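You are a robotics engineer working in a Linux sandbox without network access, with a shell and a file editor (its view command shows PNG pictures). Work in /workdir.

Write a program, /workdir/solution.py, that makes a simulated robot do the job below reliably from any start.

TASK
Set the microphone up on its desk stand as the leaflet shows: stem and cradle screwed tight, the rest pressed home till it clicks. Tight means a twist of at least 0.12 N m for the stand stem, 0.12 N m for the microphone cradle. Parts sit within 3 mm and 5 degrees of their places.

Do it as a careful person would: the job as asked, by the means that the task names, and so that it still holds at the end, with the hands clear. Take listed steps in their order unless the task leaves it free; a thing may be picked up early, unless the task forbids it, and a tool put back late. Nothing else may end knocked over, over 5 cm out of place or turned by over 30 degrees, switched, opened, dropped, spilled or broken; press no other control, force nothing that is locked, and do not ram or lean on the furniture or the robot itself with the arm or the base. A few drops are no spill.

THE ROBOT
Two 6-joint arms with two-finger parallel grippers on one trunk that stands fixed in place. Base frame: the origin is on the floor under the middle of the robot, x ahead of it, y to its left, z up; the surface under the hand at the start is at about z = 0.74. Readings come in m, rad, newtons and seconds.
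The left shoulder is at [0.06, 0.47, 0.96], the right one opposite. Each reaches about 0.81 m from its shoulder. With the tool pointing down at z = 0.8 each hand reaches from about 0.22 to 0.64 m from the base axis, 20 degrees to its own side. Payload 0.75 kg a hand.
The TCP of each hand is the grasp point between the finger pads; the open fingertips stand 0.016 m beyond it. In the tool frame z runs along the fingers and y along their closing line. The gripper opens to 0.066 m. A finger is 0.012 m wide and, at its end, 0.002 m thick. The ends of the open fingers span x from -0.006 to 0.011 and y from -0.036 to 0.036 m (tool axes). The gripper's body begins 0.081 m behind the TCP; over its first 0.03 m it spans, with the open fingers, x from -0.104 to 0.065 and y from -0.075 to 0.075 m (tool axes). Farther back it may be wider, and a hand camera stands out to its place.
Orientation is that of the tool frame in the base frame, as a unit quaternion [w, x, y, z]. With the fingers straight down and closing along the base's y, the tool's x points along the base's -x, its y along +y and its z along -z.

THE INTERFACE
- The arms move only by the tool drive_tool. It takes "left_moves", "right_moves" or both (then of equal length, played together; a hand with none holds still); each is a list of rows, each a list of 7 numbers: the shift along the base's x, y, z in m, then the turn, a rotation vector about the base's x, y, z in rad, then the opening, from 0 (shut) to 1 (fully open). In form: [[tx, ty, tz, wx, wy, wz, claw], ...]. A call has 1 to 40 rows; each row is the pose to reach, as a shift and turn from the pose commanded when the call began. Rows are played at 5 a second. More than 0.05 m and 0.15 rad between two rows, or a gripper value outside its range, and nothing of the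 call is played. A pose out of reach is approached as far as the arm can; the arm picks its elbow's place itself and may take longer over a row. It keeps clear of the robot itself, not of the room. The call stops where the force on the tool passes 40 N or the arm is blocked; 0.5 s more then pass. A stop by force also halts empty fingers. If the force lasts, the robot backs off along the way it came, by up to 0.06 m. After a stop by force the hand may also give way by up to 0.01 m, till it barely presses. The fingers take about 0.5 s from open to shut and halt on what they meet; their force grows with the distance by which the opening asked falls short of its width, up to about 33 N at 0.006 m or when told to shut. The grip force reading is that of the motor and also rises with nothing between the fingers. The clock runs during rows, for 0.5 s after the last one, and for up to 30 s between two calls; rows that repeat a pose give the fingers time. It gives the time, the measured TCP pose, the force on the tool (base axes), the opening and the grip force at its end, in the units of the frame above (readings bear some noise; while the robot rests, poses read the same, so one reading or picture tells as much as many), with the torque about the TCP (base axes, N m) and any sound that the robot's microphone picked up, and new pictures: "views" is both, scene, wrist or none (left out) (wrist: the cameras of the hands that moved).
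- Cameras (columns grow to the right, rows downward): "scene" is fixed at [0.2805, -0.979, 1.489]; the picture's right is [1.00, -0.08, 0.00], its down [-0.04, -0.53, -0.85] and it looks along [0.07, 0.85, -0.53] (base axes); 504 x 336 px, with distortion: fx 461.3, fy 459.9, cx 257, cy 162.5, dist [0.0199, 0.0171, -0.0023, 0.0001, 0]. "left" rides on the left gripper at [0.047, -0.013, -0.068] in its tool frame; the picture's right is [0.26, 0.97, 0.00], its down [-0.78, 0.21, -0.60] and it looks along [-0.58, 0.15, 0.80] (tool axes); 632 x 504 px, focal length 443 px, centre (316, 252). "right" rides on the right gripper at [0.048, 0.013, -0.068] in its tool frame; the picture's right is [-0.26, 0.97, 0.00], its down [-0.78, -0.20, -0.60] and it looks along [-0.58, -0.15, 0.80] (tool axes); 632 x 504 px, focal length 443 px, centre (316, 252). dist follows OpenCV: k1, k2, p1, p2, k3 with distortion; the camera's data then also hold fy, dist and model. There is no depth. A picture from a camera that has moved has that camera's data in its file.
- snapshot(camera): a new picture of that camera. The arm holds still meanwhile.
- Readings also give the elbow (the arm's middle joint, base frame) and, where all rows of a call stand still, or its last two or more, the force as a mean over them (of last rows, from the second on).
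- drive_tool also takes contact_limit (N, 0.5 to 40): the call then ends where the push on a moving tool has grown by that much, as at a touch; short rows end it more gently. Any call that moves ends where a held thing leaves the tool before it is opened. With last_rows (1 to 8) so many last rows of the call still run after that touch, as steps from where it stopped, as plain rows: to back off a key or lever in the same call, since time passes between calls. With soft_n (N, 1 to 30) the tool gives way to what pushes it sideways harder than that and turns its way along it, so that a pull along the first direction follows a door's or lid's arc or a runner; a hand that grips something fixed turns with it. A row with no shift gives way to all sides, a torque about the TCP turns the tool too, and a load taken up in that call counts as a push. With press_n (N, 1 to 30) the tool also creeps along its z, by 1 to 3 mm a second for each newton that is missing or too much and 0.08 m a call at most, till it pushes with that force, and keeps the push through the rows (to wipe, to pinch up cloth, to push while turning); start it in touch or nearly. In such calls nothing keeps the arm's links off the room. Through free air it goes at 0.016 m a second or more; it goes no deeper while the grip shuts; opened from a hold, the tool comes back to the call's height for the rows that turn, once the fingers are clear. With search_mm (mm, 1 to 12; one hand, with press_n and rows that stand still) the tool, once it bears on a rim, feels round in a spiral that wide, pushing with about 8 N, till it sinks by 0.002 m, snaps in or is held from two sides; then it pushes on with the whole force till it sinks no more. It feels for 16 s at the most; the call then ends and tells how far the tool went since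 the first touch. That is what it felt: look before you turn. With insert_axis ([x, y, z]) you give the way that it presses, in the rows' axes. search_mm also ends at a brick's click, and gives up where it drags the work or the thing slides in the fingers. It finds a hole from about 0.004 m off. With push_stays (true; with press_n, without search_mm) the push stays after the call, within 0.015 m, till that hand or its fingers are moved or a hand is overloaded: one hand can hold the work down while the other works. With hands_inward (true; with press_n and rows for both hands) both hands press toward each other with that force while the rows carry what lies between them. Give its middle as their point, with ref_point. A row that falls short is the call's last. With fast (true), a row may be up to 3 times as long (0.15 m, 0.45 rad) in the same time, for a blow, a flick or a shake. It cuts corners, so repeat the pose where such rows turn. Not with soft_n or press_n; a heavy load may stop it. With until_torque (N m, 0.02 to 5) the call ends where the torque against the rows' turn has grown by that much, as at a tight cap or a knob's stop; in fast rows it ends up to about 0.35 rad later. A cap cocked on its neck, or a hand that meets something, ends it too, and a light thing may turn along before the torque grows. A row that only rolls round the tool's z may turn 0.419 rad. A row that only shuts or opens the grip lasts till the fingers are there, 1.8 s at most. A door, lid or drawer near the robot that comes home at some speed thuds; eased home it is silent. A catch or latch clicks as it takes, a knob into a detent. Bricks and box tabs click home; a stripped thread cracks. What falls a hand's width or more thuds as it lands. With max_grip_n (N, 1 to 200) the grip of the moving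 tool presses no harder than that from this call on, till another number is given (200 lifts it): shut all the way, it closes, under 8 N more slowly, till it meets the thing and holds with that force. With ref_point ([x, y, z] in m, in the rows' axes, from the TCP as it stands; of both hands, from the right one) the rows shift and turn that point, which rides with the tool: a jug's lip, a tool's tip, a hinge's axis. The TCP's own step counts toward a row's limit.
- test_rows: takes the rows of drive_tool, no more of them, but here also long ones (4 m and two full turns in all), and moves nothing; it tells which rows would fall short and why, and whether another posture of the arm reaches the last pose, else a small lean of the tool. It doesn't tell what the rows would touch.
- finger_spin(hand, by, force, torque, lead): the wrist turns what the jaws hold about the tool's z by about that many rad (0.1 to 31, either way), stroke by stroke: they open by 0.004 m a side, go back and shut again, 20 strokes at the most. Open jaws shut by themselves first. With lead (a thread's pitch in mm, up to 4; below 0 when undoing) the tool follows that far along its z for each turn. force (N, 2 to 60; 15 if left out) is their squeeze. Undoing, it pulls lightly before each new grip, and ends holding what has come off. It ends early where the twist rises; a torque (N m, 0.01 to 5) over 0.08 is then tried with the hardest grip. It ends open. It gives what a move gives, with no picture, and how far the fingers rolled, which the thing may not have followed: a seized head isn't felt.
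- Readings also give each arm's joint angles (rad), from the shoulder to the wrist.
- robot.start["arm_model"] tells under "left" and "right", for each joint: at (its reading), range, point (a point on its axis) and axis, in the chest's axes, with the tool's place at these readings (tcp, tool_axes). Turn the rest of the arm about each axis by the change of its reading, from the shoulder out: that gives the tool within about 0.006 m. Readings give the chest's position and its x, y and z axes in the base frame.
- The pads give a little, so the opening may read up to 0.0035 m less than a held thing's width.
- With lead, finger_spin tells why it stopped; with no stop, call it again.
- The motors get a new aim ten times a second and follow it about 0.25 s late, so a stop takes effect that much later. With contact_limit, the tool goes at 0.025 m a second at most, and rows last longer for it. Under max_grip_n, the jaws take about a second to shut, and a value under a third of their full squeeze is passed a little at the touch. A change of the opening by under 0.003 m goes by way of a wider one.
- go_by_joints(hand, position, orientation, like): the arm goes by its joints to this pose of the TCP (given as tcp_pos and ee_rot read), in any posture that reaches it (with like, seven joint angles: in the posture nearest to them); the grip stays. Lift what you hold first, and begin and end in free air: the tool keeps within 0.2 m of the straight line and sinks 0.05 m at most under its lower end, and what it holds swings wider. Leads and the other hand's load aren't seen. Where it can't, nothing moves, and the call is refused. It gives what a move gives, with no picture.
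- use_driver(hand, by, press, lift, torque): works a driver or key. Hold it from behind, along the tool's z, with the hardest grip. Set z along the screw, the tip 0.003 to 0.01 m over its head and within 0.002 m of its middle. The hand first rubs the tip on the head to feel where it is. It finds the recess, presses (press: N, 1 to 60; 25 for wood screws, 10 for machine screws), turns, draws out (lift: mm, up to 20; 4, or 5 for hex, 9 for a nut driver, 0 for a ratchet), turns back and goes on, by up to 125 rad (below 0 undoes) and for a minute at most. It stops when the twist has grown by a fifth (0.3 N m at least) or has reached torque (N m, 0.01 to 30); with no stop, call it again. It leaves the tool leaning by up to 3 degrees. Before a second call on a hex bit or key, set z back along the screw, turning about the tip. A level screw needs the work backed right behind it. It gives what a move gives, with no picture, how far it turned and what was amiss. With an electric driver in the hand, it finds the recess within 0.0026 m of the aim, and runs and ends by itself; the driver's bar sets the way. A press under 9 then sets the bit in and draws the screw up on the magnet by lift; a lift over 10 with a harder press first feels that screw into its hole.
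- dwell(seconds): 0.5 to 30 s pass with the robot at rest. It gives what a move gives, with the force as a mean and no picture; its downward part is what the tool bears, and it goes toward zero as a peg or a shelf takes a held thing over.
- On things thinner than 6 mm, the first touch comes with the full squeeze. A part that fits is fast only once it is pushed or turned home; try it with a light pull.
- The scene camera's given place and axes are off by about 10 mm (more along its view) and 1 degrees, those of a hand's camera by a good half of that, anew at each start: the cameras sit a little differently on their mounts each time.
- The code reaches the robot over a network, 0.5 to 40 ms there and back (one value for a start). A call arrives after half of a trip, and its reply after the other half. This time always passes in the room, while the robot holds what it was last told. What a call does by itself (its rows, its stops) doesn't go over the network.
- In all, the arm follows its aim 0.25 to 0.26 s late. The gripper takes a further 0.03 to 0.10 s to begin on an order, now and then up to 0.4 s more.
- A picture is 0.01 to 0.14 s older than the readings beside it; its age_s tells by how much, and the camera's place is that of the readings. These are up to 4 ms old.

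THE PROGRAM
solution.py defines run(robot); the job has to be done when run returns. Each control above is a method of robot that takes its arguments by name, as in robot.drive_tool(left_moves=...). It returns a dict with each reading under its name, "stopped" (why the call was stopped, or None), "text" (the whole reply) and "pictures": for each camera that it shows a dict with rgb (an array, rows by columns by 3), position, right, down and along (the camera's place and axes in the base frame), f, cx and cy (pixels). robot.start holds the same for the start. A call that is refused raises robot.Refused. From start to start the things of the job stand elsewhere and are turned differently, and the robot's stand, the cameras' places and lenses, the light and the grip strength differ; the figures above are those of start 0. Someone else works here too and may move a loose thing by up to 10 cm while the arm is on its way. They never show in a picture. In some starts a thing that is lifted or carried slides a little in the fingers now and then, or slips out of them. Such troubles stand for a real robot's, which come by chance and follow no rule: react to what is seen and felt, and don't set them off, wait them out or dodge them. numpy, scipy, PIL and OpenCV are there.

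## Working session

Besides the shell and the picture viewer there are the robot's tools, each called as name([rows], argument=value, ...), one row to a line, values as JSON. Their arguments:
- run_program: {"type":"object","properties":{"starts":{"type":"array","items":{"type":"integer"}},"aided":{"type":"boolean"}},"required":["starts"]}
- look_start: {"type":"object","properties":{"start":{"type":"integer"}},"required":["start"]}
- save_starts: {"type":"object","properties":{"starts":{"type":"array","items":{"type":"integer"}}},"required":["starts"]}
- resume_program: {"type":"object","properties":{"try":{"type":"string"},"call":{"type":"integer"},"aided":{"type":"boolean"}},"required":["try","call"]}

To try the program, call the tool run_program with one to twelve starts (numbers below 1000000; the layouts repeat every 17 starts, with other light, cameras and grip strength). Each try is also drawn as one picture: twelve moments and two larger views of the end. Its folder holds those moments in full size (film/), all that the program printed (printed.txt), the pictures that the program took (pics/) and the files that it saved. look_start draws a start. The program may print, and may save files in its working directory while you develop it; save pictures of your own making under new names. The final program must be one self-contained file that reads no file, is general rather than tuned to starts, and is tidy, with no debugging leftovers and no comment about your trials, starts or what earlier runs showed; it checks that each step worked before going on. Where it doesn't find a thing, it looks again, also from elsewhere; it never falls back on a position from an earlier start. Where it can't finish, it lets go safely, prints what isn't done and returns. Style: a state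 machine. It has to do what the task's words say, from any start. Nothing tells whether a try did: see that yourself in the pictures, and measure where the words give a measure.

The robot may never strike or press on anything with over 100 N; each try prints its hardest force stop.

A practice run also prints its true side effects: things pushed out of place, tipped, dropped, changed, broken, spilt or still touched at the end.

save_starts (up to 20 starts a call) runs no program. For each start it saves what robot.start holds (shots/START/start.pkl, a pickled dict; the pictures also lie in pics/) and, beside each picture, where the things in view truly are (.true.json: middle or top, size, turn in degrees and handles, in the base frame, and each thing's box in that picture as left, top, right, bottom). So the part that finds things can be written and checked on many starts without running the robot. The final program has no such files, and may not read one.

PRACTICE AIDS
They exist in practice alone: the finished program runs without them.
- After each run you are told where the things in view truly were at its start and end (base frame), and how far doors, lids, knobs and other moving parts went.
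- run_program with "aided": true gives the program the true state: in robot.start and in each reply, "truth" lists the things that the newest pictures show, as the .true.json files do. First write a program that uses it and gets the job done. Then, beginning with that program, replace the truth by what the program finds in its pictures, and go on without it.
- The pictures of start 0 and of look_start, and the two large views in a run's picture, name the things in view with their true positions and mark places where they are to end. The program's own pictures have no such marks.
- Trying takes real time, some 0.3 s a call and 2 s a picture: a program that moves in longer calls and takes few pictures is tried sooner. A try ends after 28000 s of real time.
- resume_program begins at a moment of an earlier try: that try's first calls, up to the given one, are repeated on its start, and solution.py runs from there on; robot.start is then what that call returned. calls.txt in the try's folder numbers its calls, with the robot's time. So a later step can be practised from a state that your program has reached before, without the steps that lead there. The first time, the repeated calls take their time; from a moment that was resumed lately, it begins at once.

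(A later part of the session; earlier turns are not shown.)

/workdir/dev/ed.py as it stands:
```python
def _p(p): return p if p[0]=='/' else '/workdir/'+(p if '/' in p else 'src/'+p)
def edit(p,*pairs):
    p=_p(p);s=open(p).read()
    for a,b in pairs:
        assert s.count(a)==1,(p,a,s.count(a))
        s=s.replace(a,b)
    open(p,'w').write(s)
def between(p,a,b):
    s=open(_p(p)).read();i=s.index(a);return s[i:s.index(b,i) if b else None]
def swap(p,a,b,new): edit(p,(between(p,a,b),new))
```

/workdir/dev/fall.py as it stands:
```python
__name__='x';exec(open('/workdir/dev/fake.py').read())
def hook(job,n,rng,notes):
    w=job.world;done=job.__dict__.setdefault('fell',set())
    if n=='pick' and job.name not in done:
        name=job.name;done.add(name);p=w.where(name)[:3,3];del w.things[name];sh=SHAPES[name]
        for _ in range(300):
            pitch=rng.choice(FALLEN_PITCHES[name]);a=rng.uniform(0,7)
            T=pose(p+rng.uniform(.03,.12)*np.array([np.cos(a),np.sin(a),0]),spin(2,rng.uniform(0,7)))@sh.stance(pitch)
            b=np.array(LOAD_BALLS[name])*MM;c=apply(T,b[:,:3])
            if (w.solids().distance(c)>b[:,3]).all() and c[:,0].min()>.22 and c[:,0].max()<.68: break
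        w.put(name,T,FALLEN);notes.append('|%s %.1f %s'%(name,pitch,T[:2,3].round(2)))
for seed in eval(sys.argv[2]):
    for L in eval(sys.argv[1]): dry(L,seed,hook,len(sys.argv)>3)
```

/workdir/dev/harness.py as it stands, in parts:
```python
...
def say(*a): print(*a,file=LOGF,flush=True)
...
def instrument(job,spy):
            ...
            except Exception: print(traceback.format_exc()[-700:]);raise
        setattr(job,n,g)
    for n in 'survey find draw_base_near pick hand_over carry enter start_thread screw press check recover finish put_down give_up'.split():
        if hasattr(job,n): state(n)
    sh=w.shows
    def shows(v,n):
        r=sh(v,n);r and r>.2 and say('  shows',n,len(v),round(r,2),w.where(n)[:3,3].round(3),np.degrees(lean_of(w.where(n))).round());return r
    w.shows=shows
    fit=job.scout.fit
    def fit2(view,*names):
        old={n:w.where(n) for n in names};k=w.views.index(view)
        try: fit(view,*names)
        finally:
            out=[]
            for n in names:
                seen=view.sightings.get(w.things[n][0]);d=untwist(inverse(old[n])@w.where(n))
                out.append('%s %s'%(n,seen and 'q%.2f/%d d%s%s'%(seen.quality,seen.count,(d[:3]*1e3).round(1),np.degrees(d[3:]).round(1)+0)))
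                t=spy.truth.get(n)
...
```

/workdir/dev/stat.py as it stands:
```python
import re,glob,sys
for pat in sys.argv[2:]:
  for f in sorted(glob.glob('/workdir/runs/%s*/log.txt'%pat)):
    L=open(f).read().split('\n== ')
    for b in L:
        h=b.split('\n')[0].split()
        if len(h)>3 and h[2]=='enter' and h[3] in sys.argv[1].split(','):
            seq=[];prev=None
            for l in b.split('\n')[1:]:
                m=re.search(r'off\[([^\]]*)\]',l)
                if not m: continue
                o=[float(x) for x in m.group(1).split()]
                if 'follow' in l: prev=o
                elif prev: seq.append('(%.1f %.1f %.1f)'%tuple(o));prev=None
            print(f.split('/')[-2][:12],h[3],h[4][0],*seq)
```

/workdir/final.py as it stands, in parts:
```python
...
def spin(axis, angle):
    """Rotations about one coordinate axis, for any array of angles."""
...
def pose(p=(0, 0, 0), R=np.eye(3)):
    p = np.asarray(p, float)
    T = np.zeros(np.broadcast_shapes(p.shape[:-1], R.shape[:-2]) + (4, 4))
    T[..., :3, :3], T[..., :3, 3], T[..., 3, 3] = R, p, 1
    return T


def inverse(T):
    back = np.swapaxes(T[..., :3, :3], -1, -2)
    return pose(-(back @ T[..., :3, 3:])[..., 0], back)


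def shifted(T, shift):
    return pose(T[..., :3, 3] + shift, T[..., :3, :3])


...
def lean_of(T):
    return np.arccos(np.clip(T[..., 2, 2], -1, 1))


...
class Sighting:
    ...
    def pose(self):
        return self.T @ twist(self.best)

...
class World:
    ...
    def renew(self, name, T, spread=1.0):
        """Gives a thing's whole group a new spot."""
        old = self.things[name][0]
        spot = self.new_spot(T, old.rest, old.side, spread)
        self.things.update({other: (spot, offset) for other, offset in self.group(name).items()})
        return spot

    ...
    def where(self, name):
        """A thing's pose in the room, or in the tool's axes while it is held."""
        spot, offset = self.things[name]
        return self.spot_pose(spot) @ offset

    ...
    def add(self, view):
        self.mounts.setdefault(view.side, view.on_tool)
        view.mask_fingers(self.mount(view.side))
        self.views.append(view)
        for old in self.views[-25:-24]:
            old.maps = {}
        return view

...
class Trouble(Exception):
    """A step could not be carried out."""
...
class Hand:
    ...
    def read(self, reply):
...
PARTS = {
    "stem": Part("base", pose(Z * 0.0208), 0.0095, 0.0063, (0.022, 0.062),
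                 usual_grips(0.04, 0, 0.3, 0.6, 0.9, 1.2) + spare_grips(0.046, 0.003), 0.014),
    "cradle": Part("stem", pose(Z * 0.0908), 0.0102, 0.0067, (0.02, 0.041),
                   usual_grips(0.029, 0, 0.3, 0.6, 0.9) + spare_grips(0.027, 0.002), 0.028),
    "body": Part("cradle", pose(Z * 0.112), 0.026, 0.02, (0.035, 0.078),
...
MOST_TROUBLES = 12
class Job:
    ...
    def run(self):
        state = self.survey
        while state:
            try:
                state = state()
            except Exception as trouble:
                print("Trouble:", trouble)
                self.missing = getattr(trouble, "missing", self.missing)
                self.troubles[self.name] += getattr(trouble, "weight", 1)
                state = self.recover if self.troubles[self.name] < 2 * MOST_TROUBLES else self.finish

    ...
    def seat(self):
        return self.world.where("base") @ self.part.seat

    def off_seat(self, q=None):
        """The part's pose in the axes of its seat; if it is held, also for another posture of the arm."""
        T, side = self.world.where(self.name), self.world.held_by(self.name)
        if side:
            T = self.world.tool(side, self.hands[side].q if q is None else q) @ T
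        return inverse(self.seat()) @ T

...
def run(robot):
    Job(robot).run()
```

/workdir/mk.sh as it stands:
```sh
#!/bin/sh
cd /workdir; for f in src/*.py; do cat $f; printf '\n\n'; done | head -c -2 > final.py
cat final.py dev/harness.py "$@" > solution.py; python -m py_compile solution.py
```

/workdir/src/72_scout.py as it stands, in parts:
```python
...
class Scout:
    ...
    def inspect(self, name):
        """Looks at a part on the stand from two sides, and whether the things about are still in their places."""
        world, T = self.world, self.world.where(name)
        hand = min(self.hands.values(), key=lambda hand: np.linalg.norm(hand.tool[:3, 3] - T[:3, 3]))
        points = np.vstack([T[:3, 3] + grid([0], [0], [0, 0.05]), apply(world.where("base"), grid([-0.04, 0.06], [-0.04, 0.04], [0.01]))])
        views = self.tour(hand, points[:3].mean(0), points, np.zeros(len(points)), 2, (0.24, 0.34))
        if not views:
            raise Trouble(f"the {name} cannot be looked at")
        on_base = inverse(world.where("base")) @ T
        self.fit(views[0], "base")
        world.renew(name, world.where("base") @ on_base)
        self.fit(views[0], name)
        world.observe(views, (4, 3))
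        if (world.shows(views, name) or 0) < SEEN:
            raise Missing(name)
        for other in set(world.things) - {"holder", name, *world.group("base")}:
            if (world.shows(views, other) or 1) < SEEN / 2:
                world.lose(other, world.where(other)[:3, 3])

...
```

View /tmp/m.png

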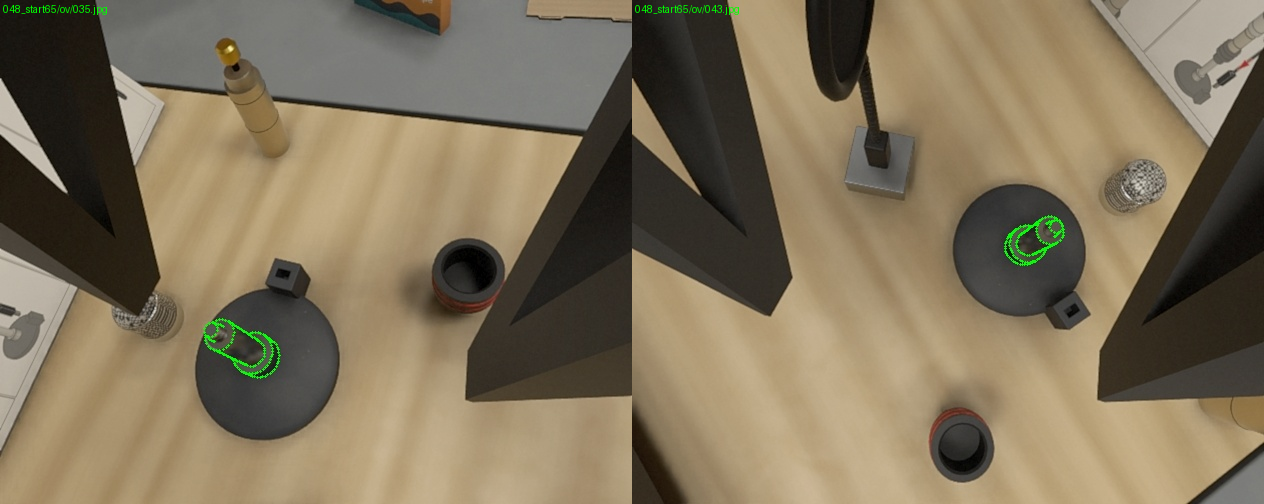

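```bash
cd /workdir && export OMP_NUM_THREADS=1 OPENBLAS_NUM_THREADS=1; python - <<'E'
exec(open('/workdir/dev/ed.py').read())
edit('72_scout.py',('''        on_base = inverse(world.where("base")) @ T
''','''        on_base = inverse(world.where("base")) @ T
        on_base[:2, 3] = PARTS[name].seat[:2, 3]
'''))
edit('dev/harness.py',('''    fit=job.scout.fit
''','''    insp=job.scout.inspect
    def insp2(n):
        insp(n);T=job.off_seat();say('  CHECK',n,(T[:3,3]*1e3).round(1),'lean %.1f'%np.degrees(lean_of(T)))
    job.scout.inspect=insp2
    fit=job.scout.fit
'''))
E
./mk.sh; python dev/stat.py stem,cradle,body,grille,shield 048 | awk '{n=gsub(/\(/,"(")} n>1 || $2=="shield"'; cat src/40_picture.py
```

```text
048_start65 shield r (-0.1 1.1 6.7)
048_start66 shield r (-0.9 0.8 6.3)
048_start68 shield r (-1.7 0.8 5.1)
048_start69 shield r (-0.6 0.1 5.5)
048_start70 shield r (-0.6 0.5 3.9)
048_start71 shield r (0.6 -0.6 3.4)
048_start72 shield r (0.9 -0.3 6.6)
048_start77 shield r (0.3 -0.7 4.8)
# ---------------------------------------------------------------- one picture

GAMMA = 2.2


def camera_pose(shot):
    u, _, v = np.linalg.svd(np.column_stack([shot["right"], shot["down"], shot["along"]]))
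    return pose(shot["position"], u @ v)


def blur(image, sigma):
    return cv2.GaussianBlur(image, (0, 0), sigma)


def round_kernel(radius):
    return cv2.getStructuringElement(cv2.MORPH_ELLIPSE, (2 * radius + 1,) * 2)


def direction_bin(normals):
    return np.round(np.arctan2(normals[:, 1], normals[:, 0]) * 8 / np.pi).astype(int) % 8


class View:
    """A hand camera's picture, the readings that go with it and what was measured in it."""

    def __init__(self, side, shot, q, width):
        self.side, self.q, self.width = side, q, width
        self.rgb = np.asarray(shot["rgb"])
        self.size = np.array(self.rgb.shape[1::-1])
        self.focal, self.centre = shot["f"], np.array([shot["cx"], shot["cy"]]) - 0.5
        self.on_tool = inverse(chain(side, q)[0]) @ camera_pose(shot)
        self.sightings, self.block, self.maps = {}, None, {}
        self.open_pixels = np.ones(self.rgb.shape[:2], bool)

    def project(self, points):
        return self.focal * points[..., :2] / np.maximum(points[..., 2:], 0.003) + self.centre

    def lookup(self, image, pixels, layer=None):
        """The image's values at the pixels, and which of them are in the picture and off the fingers."""
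        whole = np.clip(pixels + 0.5, 0, self.size - 1).astype(np.int32)
        column, row = whole[..., 0], whole[..., 1]
        shown = ((whole > 0) & (whole < self.size - 1)).all(-1) & self.open_pixels[row, column]
        return image[row, column] if layer is None else image[layer, row, column], shown

    def mask_fingers(self, camera_on_tool):
        mask = np.zeros(self.rgb.shape[:2], np.uint8)
        for sign in (-1, 1):
            corners = apply(inverse(camera_on_tool), finger_corners(self.width, sign, -0.055))
            cv2.fillConvexPoly(mask, cv2.convexHull(self.project(corners).astype(np.int32)), 1)
        self.open_pixels = cv2.dilate(mask, round_kernel(5)) == 0

    def wood(self):
        """Which pixels have the colour of the table's top."""
        if "wood" not in self.maps:
            red, green, blue = cv2.split(np.log(blur(self.rgb.astype(np.float32), 1.2) + 4))
            warmth, tint, light = red - blue, green - (red + blue) / 2, (red + green + blue) / 3
            likely = (warmth > 0.35) & (warmth < 0.95) & (np.abs(tint - 0.1) < 0.08) & (light > 4.2)
            usual = [np.median(x[likely]) if likely.any() else 9 for x in (warmth, tint, light)]
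            self.maps["wood"] = ((np.abs(warmth - usual[0]) < 0.22) & (np.abs(tint - usual[1]) < 0.05)
                                 & (light > usual[2] - 0.75))
        return self.maps["wood"]

    def edge_maps(self, reach):
        """For eight directions, how much more edge lies within reach of a pixel than is usual round it."""
        if reach not in self.maps:
            image = blur(self.rgb.astype(np.float32), 1.0)
            gx, gy = cv2.Sobel(image, -1, 1, 0) / 4, cv2.Sobel(image, -1, 0, 1) / 4
            a, b = blur((gx * gx - gy * gy).mean(2), 1.0), blur((2 * gx * gy).mean(2), 1.0)
            size = np.hypot(a, b) + 1e-6
            contrast = np.maximum(np.sqrt(size) - 2, 0) / (image.mean(2) + 30)
            strength = contrast / (contrast + 0.08)
            maps = []
            for angle in np.arange(8, dtype=np.float32) * np.pi / 4:
                edge = strength * np.maximum(0, (a * np.cos(angle) + b * np.sin(angle)) / size) ** 3
                edge = blur(cv2.dilate(edge, round_kernel(reach - 1)), reach / 2)
                maps.append((100 * (edge - 0.7 * cv2.blur(edge, (41, 41)))).astype(np.int8))
            self.maps[reach] = np.array(maps)
        return self.maps[reach]

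    def smooth(self, grain=0):
        """The picture in linear light, without noise and without light specks up to a radius in pixels."""
        if ("smooth", grain) not in self.maps:
            image = blur(self.rgb.astype(np.float32) ** GAMMA, 0.7)
            self.maps["smooth", grain] = cv2.morphologyEx(image, cv2.MORPH_OPEN, round_kernel(grain))
        return self.maps["smooth", grain]

    def find_edges(self, pixels, normals, kinds, reach, distance):
        """How far along its normal each expected edge lies, in pixels, and how clear it is (0 to 1).

        A step is located in linear light, where blur does not shift it.
        """
        steps = np.arange(-reach - 2, reach + 3)
        across = pixels[:, None] + steps[:, None] * normals[:, None]
        sideways = normals[:, None, ::-1] * [-1.5, 1.5]

        def sample(image):
            return sum(cv2.remap(image, (across + k * sideways).astype(np.float32), None, cv2.INTER_LINEAR,
                                 borderMode=cv2.BORDER_REPLICATE) for k in (-1, 0, 1)) / 3

        def slope(profile):
            return np.linalg.norm(profile[:, 3:-1] - profile[:, 1:-3], axis=2) / 1.73

        linear, mesh = sample(self.smooth()), kinds == MESH
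        if mesh.any():
            linear[mesh] = sample(self.smooth(min(10, round(2 * MM * self.focal / distance))))[mesh]
        profile, kinds = linear ** (1 / GAMMA), np.where(mesh, STEP, kinds)[:, None]
        light = profile.mean(2)
        signal = np.choose(kinds, [slope(profile), np.minimum(light[:, 4:], light[:, :-4]) - light[:, 2:-2],
                                   cv2.GaussianBlur(profile[..., 0] - profile[..., 1], (7, 1), 1.5)[:, 2:-2] / 2])
        contrast = (signal > 2.5) * signal / (light[:, 2:-2] + 30)
        signal = np.where(kinds == STEP, slope(linear), signal)
        before, here, after = signal[:, :-2], signal[:, 1:-1], signal[:, 2:]
        clear = ((here >= before) & (here > after)) * (contrast / (contrast + 0.08))[:, 1:-1]
        steps = steps[3:-3]
        best = np.arange(len(pixels)), (clear * np.exp(-(steps / reach) ** 2)).argmax(1)
        curve = np.minimum(before[best] - 2 * here[best] + after[best], -1e-6)
        return steps[best[1]] + np.clip((before[best] - after[best]) / (2 * curve), -0.5, 0.5), clear[best]

    def edge_pixels(self, T, points, tangents):
        """Where a shape's edge points show when it stands at T before the camera, and their normals."""
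        near = apply(T, points)
        pixels = self.project(near)
        along = self.project(apply(T, points + tangents * MM)) - pixels
        usable = (near[:, 2] > 0.025) & (np.linalg.norm(along, axis=1) * near[:, 2] / self.focal > 0.25 * MM)
        return pixels, unit(along)[:, ::-1] * [-1, 1], usable

    def finger_outline(self, camera_on_tool):
        """The fingers' outline as points and directions in the tool's axes."""
        edges = []
        for sign in (-1, 1):
            corners = finger_corners(self.width, sign, -0.034)
            pixels = self.project(apply(inverse(camera_on_tool), corners)).astype(np.float32)
            hull = cv2.convexHull(pixels, returnPoints=False).ravel()
            edges += [along_line(corners[a], corners[b], 1.2 * MM)
                      for a, b in zip(hull, np.roll(hull, 1)) if min(a, b) < 4]
        points, tangents = (np.vstack(x) for x in zip(*edges))
        return points, tangents, np.full(len(points), STEP)

    def measure(self, T, points, tangents, kinds, reach, loose, home=np.zeros(6)):
        """Fits edge points of a shape that is expected at T before the camera.

        Returns a Sighting, or None if too little is in the picture. The pose may be about as far as
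        loose from T @ twist(home).
        """
        pixels, normals, usable = self.edge_pixels(T, points, tangents)
        usable &= ((pixels > 4) & (pixels < self.size - 5)).all(1)
        if usable.sum() < 12:
            return None
        points, pixels, normals = points[usable], pixels[usable], normals[usable]
        near = apply(T, points)
        offset, clear = self.find_edges(pixels, normals, kinds[usable], reach, near[:, 2].mean())
        slope = np.c_[normals, -(normals * near[:, :2]).sum(1) / near[:, 2]] * self.focal / near[:, 2:]
        slope = slope @ T[:3, :3]
        J = np.c_[slope, np.cross(points, slope)]
        change = np.zeros(6)
        for scale in np.array([0.6, 0.4, 0.3, 0.25, 0.25]) * max(reach, 4):
            weight = clear / (1 + ((offset - J @ change) / scale) ** 2) ** 2
            H, b = J.T @ (J * weight[:, None]) * 0.5, J.T @ (weight * offset) * 0.5
            change = np.linalg.solve(H + np.diag(loose ** -2.0), b + home / loose ** 2)
        damping = np.linalg.inv(np.eye(6) + H * SHAPE_ERROR ** 2)
        return Sighting(T, damping @ H, damping @ b, change, weight.mean(), len(points))


SHAPE_ERROR = np.array([0.15 * MM] * 3 + [0.003] * 3)
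BY_CHANCE = 0.1


@dataclass
class Sighting:
    """What one picture says about a pose before the camera: the cost d'Hd - 2b'd of T @ twist(d)."""
    T: np.ndarray
    H: np.ndarray
    b: np.ndarray
    best: np.ndarray
    quality: float
    count: int
    misfit: float = 0.0

    @property
    def pose(self):
        return self.T @ twist(self.best)

    @property
    def support(self):
        """How many more of the edge points were found than by chance."""
        return self.count * (self.quality - BY_CHANCE)

    def surprise(self, expected, loose):
        """The squared number of standard deviations from a pose that is known to within loose."""
        off = self.best - untwist(inverse(self.T) @ expected)
        return off @ self.H @ np.linalg.solve(np.eye(6) + loose[:, None] ** 2 * self.H, off)
```

View /workdir/runs/048_start66/film.png

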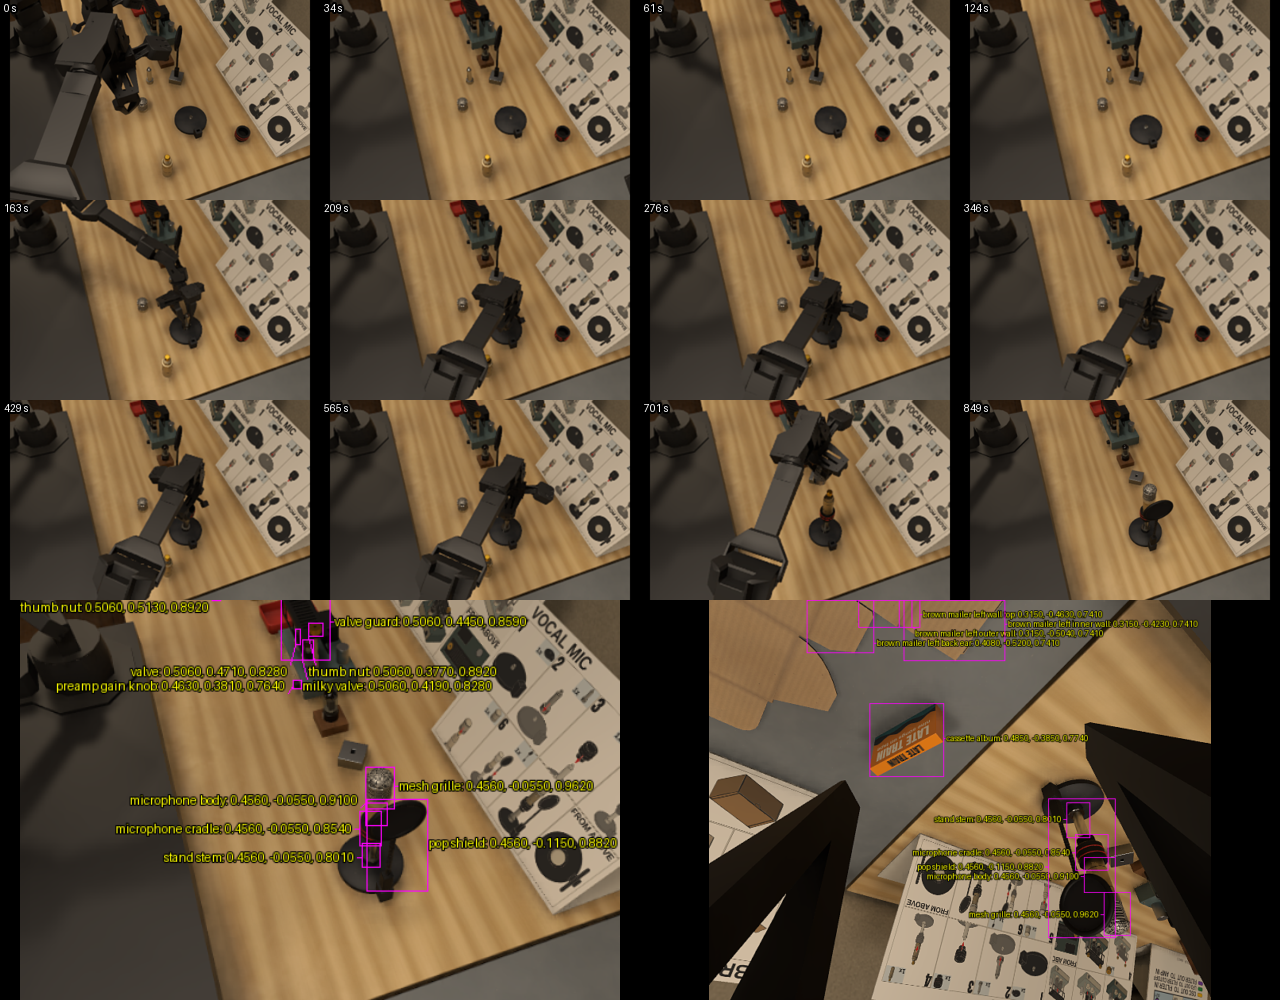

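```bash
cd /workdir && export OMP_NUM_THREADS=1 OPENBLAS_NUM_THREADS=1; cat dev/z6.py; (python dev/fall.py 'range(0,17,2)' '[1]' > /tmp/a.txt 2>&1 & python dev/fall.py 'range(1,17,2)' '[1]' > /tmp/b.txt 2>&1; wait; cat /tmp/a.txt /tmp/b.txt | sed 's/stroke [rl] [0-9.]*;* *//g' | cut -c1-420)
```

```text
DROP=('stem','cradle','body','grille','shield')
def MAIN(job,spy):
    w=job.world;done=set();pick=job.pick;rng=np.random.default_rng(int(abs(job.hands['left'].q[0])*1e4))
    h=job.hands['left'];s0=chain('left',h.q)[0]
    for q2 in (1.17,1.19,1.205,1.215):
        T=chain('left',np.array([-.7,q2,.9,0,.3,0]))[0]
        r=spy.r.test_rows(left_moves=[[*map(float,T[:3,3]-s0[:3,3]),*map(float,unrot(T[:3,:3]@s0[:3,:3].T)),1]]);say('q2',q2,r['text'][:150])
    def pick2():
        nxt=pick();hand=job.hand
        if job.name in DROP and job.name not in done and job.stage[job.name]==LOOSE:
            done.add(job.name);T=hand.tool
            if job.name!='shield':
                hand.move(hand.eased(pose(T[:3,3]+.01*Z,T[:3,:3]@spin(1,rng.uniform(.3,.45))@spin(0,rng.uniform(-.2,.2)))))
            hand.grip(min(.066,hand.width+.008));hand.grip(0);spy.snapshot(camera='scene');t=spy.truth[job.name];say('  DROPPED',job.name,t['centre'],t.get('tilt'),hand.width)
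            raise Trouble('dropped on purpose')
        return nxt
    job.pick=pick2;job.run()
0 1 OK 605s cpu 17s free -21 at put_down stem ['put_down', 'set_down', 'lower'] moved grille [0.52 0.1 ]; moved cradle [ 0.4  -0.17]; |stem 1.7 [0.53 0.16]; put_down stem; |cradle 1.1 [ 0.43 -0.11]; |body 1.6 [0.25 0.01]; |grille 1.6 [0.61 0.15]; |shield 1.6 [0.5  0.19]; hand_over shield
2 1 OK 636s cpu 23s free -12 at put_down grille ['put_down', 'set_down', 'lower'] moved stem [0.6  0.09]; moved base [0.5  0.03]; draw_base_near stem; |stem 1.7 [0.65 0.07]; put_down stem; |cradle 1.1 [0.22 0.1 ]; |body 1.6 [0.32 0.18]; |grille 3.1 [ 0.27 -0.16]; put_down grille; |shield 1.6 [0.42 0.13]; hand_over shield
4 1 FAIL 226s cpu 50s free 30 at find stem ['look_round', 'tour', 'travel'] moved grille [0.4  0.03]; moved cradle [ 0.34 -0.19]; |stem 1.7 [ 0.35 -0.38]; TROUBLE stem:  no hand can take up the stem
6 1 FAIL 480s cpu 95s free -21 at put_down stem ['put_down', 'set_down', 'lower'] moved grille [ 0.37 -0.13]; moved stem [0.58 0.23]; draw_base_near stem; |stem 1.7 [0.57 0.24]; put_down stem; |cradle 1.6 [ 0.65 -0.03]; TROUBLE cradle:  no hand can take up the cradle
8 1 FAIL 664s cpu 63s free 5 at start_thread stem ['run', 'g', 'start_thread'] moved grille [0.62 0.01]; |stem 1.7 [ 0.51 -0.1 ]; |cradle 1.1 [0.27 0.05]; |body 1.6 [0.45 0.27]; |grille 1.6 [ 0.61 -0.03]; TROUBLE grille:  no hand can take up the grille
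10 1 OK 559s cpu 13s free -24 at pick shield ['g', 'pick', 'move'] moved stem [ 0.6  -0.01]; moved grille [0.3  0.02]; |stem 1.7 [ 0.53 -0.04]; |cradle 1.1 [ 0.66 -0.14]; |body 1.6 [ 0.35 -0.19]; |grille 1.6 [ 0.22 -0.03]; |shield 1.6 [ 0.48 -0.01]; hand_over shield
12 1 FAIL 477s cpu 99s free 6 at screw stem ['g', 'screw', 'push'] moved base [ 0.44 -0.04]; moved grille [0.36 0.19]; |stem 1.7 [0.39 0.13]; TROUBLE stem:  no hand can take up the stem; |cradle 3.1 [ 0.67 -0.02]; TROUBLE cradle:  no hand can take up the cradle
14 1 OK 642s cpu 23s free -21 at put_down stem ['put_down', 'set_down', 'lower'] moved base [0.45 0.06]; moved body [ 0.63 -0.06]; |stem 1.7 [0.59 0.3 ]; put_down stem; |cradle 1.6 [0.36 0.02]; |body 1.6 [ 0.6  -0.02]; |grille 3.1 [0.56 0.12]; put_down grille; |shield 1.6 [0.24 0.27]; hand_over shield
16 1 FAIL 676s cpu 64s free -1 at put_down cradle ['put_down', 'set_down', 'lower'] moved holder [0.57 0.12]; moved grille [0.59 0.22]; draw_base_near stem; |stem 1.7 [0.39 0.16]; |cradle 3.1 [ 0.41 -0.25]; put_down cradle; |body 1.6 [ 0.64 -0.19]; TROUBLE body:  no hand can take up the body
1 1 OK 667s cpu 27s free -8 at put_down grille ['put_down', 'set_down', 'lower'] moved holder [0.62 0.12]; moved grille [0.49 0.16]; |stem 1.7 [0.37 0.19]; |cradle 3.1 [ 0.3  -0.04]; put_down cradle; |body 1.6 [ 0.35 -0.12]; |grille 3.1 [0.52 0.18]; put_down grille; |shield 1.6 [0.67 0.18]; hand_over shield
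3 1 OK 546s cpu 13s free 2 at pick shield ['g', 'pick', 'move'] moved holder [0.62 0.11]; moved stem [ 0.51 -0.28]; draw_base_near stem; |stem 1.7 [ 0.46 -0.16]; |cradle 1.6 [0.3  0.02]; |body 1.6 [ 0.31 -0.22]; |grille 1.6 [0.52 0.13]; |shield 1.6 [0.54 0.21]; hand_over shield
5 1 OK 632s cpu 16s free -1 at put_down cradle ['put_down', 'set_down', 'lower'] moved holder [ 0.56 -0.1 ]; moved cradle [ 0.51 -0.28]; |stem 1.7 [0.53 0.01]; |cradle 3.1 [ 0.45 -0.31]; put_down cradle; |body 1.6 [ 0.25 -0.04]; |grille 1.6 [ 0.37 -0.28]; |shield 1.6 [ 0.67 -0.06]; hand_over shield
7 1 FAIL 627s cpu 48s free 2 at pick stem ['reach_for', 'settle', 'move'] moved base [ 0.48 -0.01]; moved cradle [0.5  0.17]; draw_base_near stem; |stem 1.7 [ 0.6  -0.16]; |cradle 1.1 [0.58 0.16]; |body 1.6 [0.35 0.08]; TROUBLE body:  no hand can take up the body
9 1 OK 644s cpu 18s free -8 at put_down grille ['put_down', 'set_down', 'lower'] moved cradle [ 0.37 -0.21]; moved stem [ 0.34 -0.02]; |stem 1.7 [0.41 0.07]; |cradle 1.1 [ 0.36 -0.1 ]; |body 1.6 [ 0.69 -0.21]; |grille 3.1 [ 0.62 -0.22]; put_down grille; |shield 1.6 [0.66 0.02]; hand_over shield
11 1 OK 661s cpu 30s free -33 at put_down shield ['put_down', 'set_down', 'lower'] moved stem [ 0.26 -0.23]; moved base [ 0.35 -0.04]; |stem 1.7 [ 0.39 -0.15]; |cradle 1.6 [ 0.63 -0.23]; put_down cradle; |body 1.6 [ 0.45 -0.24]; |grille 3.1 [0.47 0.02]; put_down grille; |shield 1.6 [0.57 0.05]; hand_over shield; put_down shield
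13 1 FAIL 687s cpu 65s free -24 at put_down stem ['put_down', 'set_down', 'lower'] moved holder [0.54 0.23]; moved base [0.34 0.02]; |stem 1.7 [ 0.48 -0.16]; put_down stem; |cradle 3.1 [ 0.46 -0.16]; put_down cradle; |body 1.6 [ 0.67 -0.03]; TROUBLE body:  no hand can take up the body
15 1 OK 614s cpu 16s free -44 at pick body ['g', 'pick', 'move'] moved body [ 0.28 -0.22]; moved cradle [ 0.6 -0.2]; draw_base_near stem; |stem 1.7 [0.39 0.23]; put_down stem; |cradle 1.1 [ 0.61 -0.14]; |body 1.6 [ 0.39 -0.2 ]; |grille 1.6 [0.25 0.09]; |shield 1.6 [0.44 0.13]; hand_over shield
```

```bash
cd /workdir && for d in runs/04[0-8]_*; do [ -f $d/printed.txt ] && t=$(grep -h '^Trouble' $d/printed.txt | sed 's/Trouble: //' | uniq -c | tr -s ' ' | tr '\n' ';' | cut -c1-200) && [ -n "$t" ] && echo "$d $t"; done; ls runs | tail -70 | cut -d_ -f1 | uniq -c; df -h /workdir | tail -1
```

```text
runs/040_start0  1 the grille is not where it was;
runs/040_start1  1 the cradle is not where it was;
runs/040_start4  1 the cradle is not where it was;
runs/040_start5  1 the cradle is not where it was;
runs/041_start12  1 dropped on purpose; 1 the right hand was stopped: stopped in row 3 (right hand): the force on the tool passed its limit at 45 N (the readings are from after the stop); the commanded pose is now the
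runs/041_start2  2 dropped on purpose; 3 the cradle cannot be found;
runs/041_start9  5 dropped on purpose;
runs/042_start23  1 the stem is not where it was; 1 the stem has slipped out; 1 the grille is not where it was; 2 the shield was not handed over: the fingers did not close on the shield; 1 the shield is not where it w
runs/042_start24  1 the cradle is not where it was;
runs/042_start25  1 the shield is not in its place;
runs/042_start27  2 the fingers did not close on the stem; 1 the stem is not in its place; 1 the shield does not go on; 1 the shield did not click; 1 the shield is not where it was; 10 no hand can take up the shield;
runs/042_start28  1 the body is not where it was; 1 the base is not where it was; 8 the body is not where it was; 1 the base is not where it was; 3 the body is not where it was;
runs/043_start23  3 the stem is not where it was;
runs/043_start27  2 the stem does not go on;
runs/043_start28  1 the right hand was stopped: stopped in row 9 (right hand): the held thing left the tool; the commanded pose is now the measured one; 1 the cradle is not where it was;
runs/043_start30  1 the stem is not where it was;
runs/044_start34  1 the shield does not go on; 1 the shield has missed its place; 21 row 1 steps farther than a row can; nothing moved; 1 there is no place to put the shield down; 3 row 1 steps farther than a row can;
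runs/044_start39  1 the cradle is not in its place;
runs/045_start42  1 the stem is not where it was;
runs/045_start47  1 the right hand was stopped: stopped in row 9 (right hand): the held thing left the tool; the commanded pose is now the measured one; 1 the grille has slid in the fingers; 1 the base is not where it
runs/046_start50  1 the left hand was stopped: stopped in row 11 (left hand): the held thing left the tool; the commanded pose is now the measured one;
runs/047_start60  1 the cradle is not where it was; 1 the shield has slid in the fingers; 7 there is no place to put the shield down;
runs/048_start65  1 the stem is not in its place;
      1 036
      4 037
      1 038
      1 039
      4 040
      3 041
      8 042
      6 043
     10 044
      8 045
      8 046
      8 047
      8 048
/dev/vda        252G   14G   68G  17% /
```

```bash
cd /workdir && cat > dev/z7.py <<'E'
def MAIN(job,spy):
    w=job.world;done=set();rng=np.random.default_rng(int(abs(job.hands['left'].q[0])*1e4))
    def wrap_state(n,names):
        f=getattr(job,n)
        def g():
            if job.name in names and (n,job.name) not in done:
                done.add((n,job.name));thing=names[job.name]
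                if thing=='giveup': job.troubles[job.name]=MOST_TROUBLES;raise Trouble('giving up on purpose')
                a=rng.uniform(0,7);d=rng.uniform(.03,.08)*np.array([np.cos(a),np.sin(a),0]);say('  BELIEF SHIFT',thing,d)
                w.renew(thing,shifted(w.where(thing),d)@pose(R=spin(2,rng.uniform(-.3,.3))))
            return f()
        setattr(job,n,g)
    wrap_state('carry',dict(stem='base',body='base'));wrap_state('pick',dict(shield='shield'));wrap_state('enter',dict(shield='giveup'))
    job.run()
E
./mk.sh dev/z7.py; awk 'length>120{print FILENAME": "FNR": "length}' src/*.py; python - <<'E'
import re,ast
s=open('/workdir/final.py').read();t=ast.parse(s)
names=set()
for n in ast.walk(t):
    if isinstance(n,(ast.FunctionDef,ast.ClassDef)): names.add(n.name)
    if isinstance(n,ast.Name) and isinstance(n.ctx,ast.Store): names.add(n.id)
    if isinstance(n,ast.Attribute) and isinstance(n.ctx,ast.Store): names.add(n.attr)
    if isinstance(n,ast.arg): names.add(n.arg)
print([n for n in names if len(re.findall(r'\b'+n+r'\b',s))<2])
loads={n.attr for n in ast.walk(t) if isinstance(n,ast.Attribute) and isinstance(n.ctx,ast.Load)}
print({n.attr for n in ast.walk(t) if isinstance(n,ast.Attribute) and isinstance(n.ctx,ast.Store)}-loads)
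for f in ast.walk(t):
    if isinstance(f,ast.FunctionDef):
        st={n.id for n in ast.walk(f) if isinstance(n,ast.Name) and isinstance(n.ctx,ast.Store)}|{a.arg for a in f.args.args}
        ld={n.id for n in ast.walk(f) if isinstance(n,ast.Name) and isinstance(n.ctx,ast.Load)}
        if st-ld-{'_','self'}: print(f.name,st-ld)
E
```

```text
src/50_world.py: 186: 121
src/60_room.py: 158: 125
src/72_scout.py: 75: 121
src/72_scout.py: 90: 126
src/72_scout.py: 148: 122
src/72_scout.py: 176: 138
src/74_plan.py: 303: 132
['__add__']
{'force'}
```

run_program(starts=[0,8])

```text
start 0: the program ran to its end; ended at 948 s after 494 calls; force stops 0; side effects: none; picture: runs/049_start0/film.png
truly, at the start (base frame, m): stand stem middle [0.481, 0.239, 0.78], turned -10.0 degrees; microphone cradle middle [0.312, -0.148, 0.763], turned 145.0 degrees; microphone body middle [0.344, -0.064, 0.799], turned 163.0 degrees; mesh grille middle [0.54, 0.062, 0.766], turned -33.0 degrees; pop shield middle [0.413, 0.164, 0.869], turned -58.0 degrees; shield holder middle [0.413, 0.164, 0.752], turned -58.0 degrees; new valve middle [0.45, 0.32, 0.791], turned -90.0 degrees; thumb nut middle [0.456, 0.427, 0.892], turned -90.0 degrees; stand base middle [0.44, 0.022, 0.758], turned -90.0 degrees; cassette album middle [0.435, -0.335, 0.774], turned -22.0 degrees; valve holder middle [0.45, 0.32, 0.751], turned -90.0 degrees; brown mailer left inner wall middle [0.265, -0.373, 0.741], turned to 0.0 degrees (shut 90.0, open 0.0); valve guard middle [0.456, 0.495, 0.859], turned -90.0 degrees; milky valve middle [0.456, 0.469, 0.828], turned -90.0 degrees; preamp gain knob middle [0.413, 0.431, 0.764], turned to -140.0 degrees (shut -140.0, open 140.0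); brown mailer left wall top middle [0.265, -0.413, 0.741], turned to 0.0 degrees (shut 90.0, open 0.0)
truly, at the end (base frame, m): stand stem middle [0.435, 0.036, 0.801], turned 115.0 degrees; microphone cradle middle [0.435, 0.036, 0.854], turned -172.0 degrees; microphone body middle [0.435, 0.036, 0.91], turned 167.0 degrees; mesh grille middle [0.435, 0.036, 0.962], turned -47.0 degrees; pop shield middle [0.435, -0.025, 0.883], turned -91.0 degrees; thumb nut middle [0.456, 0.427, 0.892], turned -90.0 degrees; thumb nut middle [0.456, 0.563, 0.892], turned -90.0 degrees; valve guard middle [0.456, 0.495, 0.859], turned -90.0 degrees; milky valve middle [0.456, 0.469, 0.828], turned -90.0 degrees; brown mailer left outer wall middle [0.265, -0.454, 0.741], turned to -0.0 degrees (shut 90.0, open 0.0); brown mailer left wall top middle [0.265, -0.413, 0.741], turned to 0.0 degrees (shut 90.0, open 0.0); brown mailer left back ear middle [0.358, -0.47, 0.741], turned to 0.0 degrees (shut 90.0, open 0.0); brown mailer left inner wall middle [0.265, -0.373, 0.741], turned to 0.0 degrees (shut 90.0, open 0.0); brown mailer back wall middle [0.359, -0.58, 0.741], turned to -0.0 degrees (shut 90.0, open 0.0); new valve middle [0.45, 0.32, 0.791], turned -90.0 degrees; cassette album middle [0.435, -0.335, 0.774], turned -22.0 degrees
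truly, parts that move: brown mailer left inner wall turns from 90 (shut) to 0 (open) degrees: 0 at the start, 0 to 0 on the way, 0 at the end; preamp gain knob turns from -140 (shut) to 140 (open) degrees: -140 at the start, -140 to -140 on the way, -140 at the end; brown mailer left wall top turns from 90 (shut) to 0 (open) degrees: 0 at the start, 0 to 0 on the way, 0 at the end; brown mailer left lid wing turns from 90 (shut) to 0 (open) degrees: 0 at the start, 0 to 0 on the way, 0 at the end; brown mailer left back ear turns from 90 (shut) to 0 (open) degrees: 0 at the start, 0 to 0 on the way, 0 at the end; brown mailer lid turns from 90 (shut) to 0 (open) degrees: -0 at the start, -0 to -0 on the way, -0 at the end; brown mailer left outer wall turns from 90 (shut) to 0 (open) degrees: -0 at the start, -0 to -0 on the way, -0 at the end; brown mailer left front ear turns from 90 (shut) to 0 (open) degrees: -0 at the start, -0 to -0 on the way, -0 at the end
Trouble: the base is not where it was
Trouble: the base is not where it was
Trouble: the grille is not where it was
Trouble: the shield is not where it was
Trouble: giving up on purpose
Trouble: there is no place to put the shield down
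Not done: the shield is not put on.
494 calls, cpu 128, 514 MB ['done', 'done', 'done', 'done', 'not put on']

start 8: the program ran to its end; ended at 1757 s after 763 calls; force stops 0; side effects: none; picture: runs/049_start8/film.png
truly, at the start (base frame, m): stand stem middle [0.443, -0.104, 0.78], turned 54.0 degrees; microphone cradle middle [0.339, 0.019, 0.763], turned 153.0 degrees; microphone body middle [0.423, 0.128, 0.799], turned -54.0 degrees; mesh grille middle [0.543, 0.016, 0.766], turned 132.0 degrees; pop shield middle [0.574, 0.101, 0.869], turned -39.0 degrees; new valve middle [0.45, 0.32, 0.791], turned -90.0 degrees; stand base middle [0.44, 0.022, 0.758], turned -90.0 degrees; thumb nut middle [0.456, 0.427, 0.892], turned -90.0 degrees; valve holder middle [0.45, 0.32, 0.751], turned -90.0 degrees; shield holder middle [0.574, 0.101, 0.752], turned -39.0 degrees; preamp gain knob middle [0.413, 0.431, 0.764], turned to -140.0 degrees (shut -140.0, open 140.0); milky valve middle [0.456, 0.469, 0.828], turned -90.0 degrees; valve guard middle [0.456, 0.495, 0.859], turned -90.0 degrees; cassette album middle [0.435, -0.335, 0.774], turned -22.0 degrees
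truly, at the end (base frame, m): stand stem middle [0.442, 0.036, 0.801], turned 59.0 degrees; microphone cradle middle [0.442, 0.036, 0.854], turned 137.0 degrees; microphone body middle [0.442, 0.036, 0.91], turned -25.0 degrees; mesh grille middle [0.442, 0.036, 0.962], turned 121.0 degrees; thumb nut middle [0.456, 0.427, 0.892], turned -90.0 degrees; thumb nut middle [0.456, 0.563, 0.892], turned -90.0 degrees; valve guard middle [0.456, 0.495, 0.859], turned -90.0 degrees; milky valve middle [0.456, 0.469, 0.828], turned -90.0 degrees; brown mailer left back ear middle [0.358, -0.47, 0.741], turned to 0.0 degrees (shut 90.0, open 0.0); brown mailer left inner wall middle [0.265, -0.373, 0.741], turned to 0.0 degrees (shut 90.0, open 0.0); brown mailer back wall middle [0.359, -0.58, 0.741], turned to -0.0 degrees (shut 90.0, open 0.0); cassette album middle [0.435, -0.335, 0.774], turned -22.0 degrees; valve preamp middle [0.48, 0.495, 0.817], turned -90.0 degrees; brown mailer left lid wing middle [0.451, -0.475, 0.741], turned to 0.0 degrees (shut 90.0, open 0.0); brown mailer lid middle [0.451, -0.58, 0.741], turned to -0.0 degrees (shut 90.0, open 0.0); valve holder middle [0.45, 0.32, 0.751], turned -90.0 degrees
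truly, parts that move: preamp gain knob turns from -140 (shut) to 140 (open) degrees: -140 at the start, -140 to -140 on the way, -140 at the end; brown mailer left lid wing turns from 90 (shut) to 0 (open) degrees: 0 at the start, 0 to 0 on the way, 0 at the end; brown mailer left back ear turns from 90 (shut) to 0 (open) degrees: 0 at the start, 0 to 0 on the way, 0 at the end; brown mailer lid turns from 90 (shut) to 0 (open) degrees: -0 at the start, -0 to -0 on the way, -0 at the end; brown mailer back wall turns from 90 (shut) to 0 (open) degrees: -0 at the start, -0 to -0 on the way, -0 at the end; brown mailer left outer wall turns from 90 (shut) to 0 (open) degrees: -0 at the start, -0 to -0 on the way, -0 at the end; brown mailer left wall top turns from 90 (shut) to 0 (open) degrees: 0 at the start, 0 to 0 on the way, 0 at the end; brown mailer left inner wall turns from 90 (shut) to 0 (open) degrees: 0 at the start, 0 to 0 on the way, 0 at the end
Trouble: the base is not where it was
Trouble: the base is not where it was
Trouble: the grille is not where it was
Trouble: the fingers did not close on the shield
Trouble: the fingers did not close on the shield
Trouble: no hand can take up the shield
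Trouble: no hand can take up the shield
Trouble: no hand can take up the shield
Trouble: no hand can take up the shield
Trouble: no hand can take up the shield
Trouble: the fingers did not close on the shield
Trouble: no hand can take up the shield
Trouble: no hand can take up the shield
Trouble: no hand can take up the shield
Trouble: no hand can take up the shield
Trouble: no hand can take up the shield
Not done: the shield is not put on.
763 calls, cpu 478, 773 MB ['done', 'done', 'done', 'done', 'not put on']
```

```bash
cd /workdir && awk '/BELIEF SHIFT shield/{p=1} p' runs/049_start8/log.txt | cut -c1-170 | head -70; echo; awk '/BELIEF SHIFT shield/{p=1} p' runs/049_start0/log.txt | cut -c1-170 | head -14
```

```text
  BELIEF SHIFT shield [ 0.0225 -0.0531  0.    ]
== 428 t812 pick shield right
  v86 c434 l shield q0.25/130 d[ 2.   7.1 -0.2][-0.3  0.1  0. ]
  v87 c437 l shield q0.28/77 d[0.4 0.5 0.2][ 0.3 -0.1  0. ]
     grip w0.0000
  TROUBLE the fingers did not close on the shield
== 438 t835 recover shield right
== 442 t841 find shield right
  shows shield 3 0.2 [ 0.652 -0.074  0.744] 89.0
  shows shield 4 0.37 [0.649 0.037 0.748] 90.0
  shows shield 4 0.2 [0.653 0.251 0.738] 86.0
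  shows shield 4 0.23 [0.644 0.23  0.744] 90.0
  shows shield 4 0.23 [ 0.652 -0.03   0.75 ] 93.0
  ! 476 None thud
  shows shield 5 0.24 [0.634 0.203 0.755] 95.0
  shows shield 5 0.22 [ 0.664 -0.07   0.744] 90.0
  shows shield 5 0.27 [0.68  0.007 0.728] 81.0
  shows shield 5 0.27 [0.649 0.251 0.745] 89.0
  shows shield 3 0.35 [0.66  0.025 0.743] 89.0
  shows shield 3 0.31 [0.656 0.223 0.74 ] 89.0
  shows shield 3 0.29 [ 0.639 -0.005  0.751] 94.0
  shows shield 3 0.25 [0.654 0.199 0.743] 90.0
== 484 t986 pick shield right
  v106 c487 l shield q0.27/116 d[ 0.5  0.5 -0.6][ 0.2 -0.2  0. ]
  v107 c490 l shield q0.32/71 d[-3.4 -4.8  9.5][ 1.9 -1.6  0. ]
     grip w0.0000
  TROUBLE the fingers did not close on the shield
== 498 t1007 recover shield right
== 502 t1014 find shield right
  shows shield 3 0.29 [0.668 0.041 0.753] 96.0
  shows shield 3 0.39 [0.671 0.04  0.748] 90.0
  shows shield 3 0.22 [ 0.672 -0.059  0.747] 91.0
  shows shield 3 0.37 [0.669 0.012 0.746] 89.0
== 518 t1056 pick shield right
  TROUBLE no hand can take up the shield
== 518 t1056 recover shield right
== 522 t1068 find shield right
  shows shield 3 0.37 [0.674 0.043 0.743] 90.0
  shows shield 3 0.38 [ 0.674 -0.053  0.729] 81.0
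  shows shield 3 0.2 [0.682 0.111 0.744] 90.0
  shows shield 3 0.22 [0.673 0.178 0.748] 91.0
  shows shield 3 0.23 [ 0.667 -0.074  0.736] 85.0
  shows shield 3 0.27 [0.69  0.191 0.737] 86.0
  shows shield 4 0.22 [0.684 0.078 0.732] 86.0
  shows shield 4 0.22 [0.67  0.056 0.754] 92.0
  shows shield 4 0.29 [0.674 0.236 0.759] 96.0
  shows shield 4 0.29 [0.68  0.076 0.74 ] 87.0
  shows shield 3 0.26 [0.66  0.213 0.759] 95.0
  shows shield 3 0.3 [0.68  0.251 0.744] 88.0
  shows shield 3 0.33 [0.689 0.25  0.742] 93.0
  shows shield 3 0.33 [0.661 0.238 0.759] 96.0
  shows shield 3 0.36 [ 0.656 -0.005  0.75 ] 92.0
  shows shield 3 0.21 [ 0.643 -0.001  0.749] 91.0
== 553 t1162 pick shield right
  TROUBLE no hand can take up the shield
== 553 t1162 recover shield right
== 557 t1175 find shield right
  shows shield 3 0.26 [0.687 0.246 0.741] 90.0
  shows shield 3 0.25 [0.675 0.002 0.733] 85.0
  shows shield 3 0.39 [0.667 0.037 0.751] 91.0
  shows shield 3 0.27 [ 0.664 -0.064  0.751] 93.0
  shows shield 3 0.4 [0.673 0.211 0.75 ] 93.0
  shows shield 3 0.32 [0.675 0.217 0.747] 92.0
  shows shield 3 0.29 [0.682 0.251 0.744] 89.0
  shows shield 3 0.41 [ 0.651 -0.021  0.754] 97.0
  shows shield 3 0.23 [ 0.664 -0.061  0.751] 96.0
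  shows shield 3 0.31 [0.664 0.011 0.743] 90.0
  shows shield 3 0.42 [0.673 0.219 0.752] 93.0
  shows shield 3 0.43 [0.684 0.174 0.737] 91.0
== 572 t1218 pick shield right

  BELIEF SHIFT shield [0.061  0.0481 0.    ]
== 435 t812 pick shield right
  v86 c440 l shield None
  TROUBLE the shield is not where it was
== 440 t828 recover shield right
== 444 t834 find shield right
  shows shield 3 0.58 [0.416 0.162 0.74 ] 0.0
== 453 t851 pick shield right
  v90 c457 l shield q0.68/111 d[0.2 0.9 0.2][-0.1  0.1  0.5]
  v91 c460 l shield q0.71/78 d[-0.4  0.2 -0.1][ 0.1 -0.1 -0.2]
     grip w0.0056
  v92 c464 l shield q0.81/25 d[ 0.5 -0.1  0. ][0.1 0.  0. ]
== 464 t878 carry shield left
== 464 t878 hand_over shield left
```

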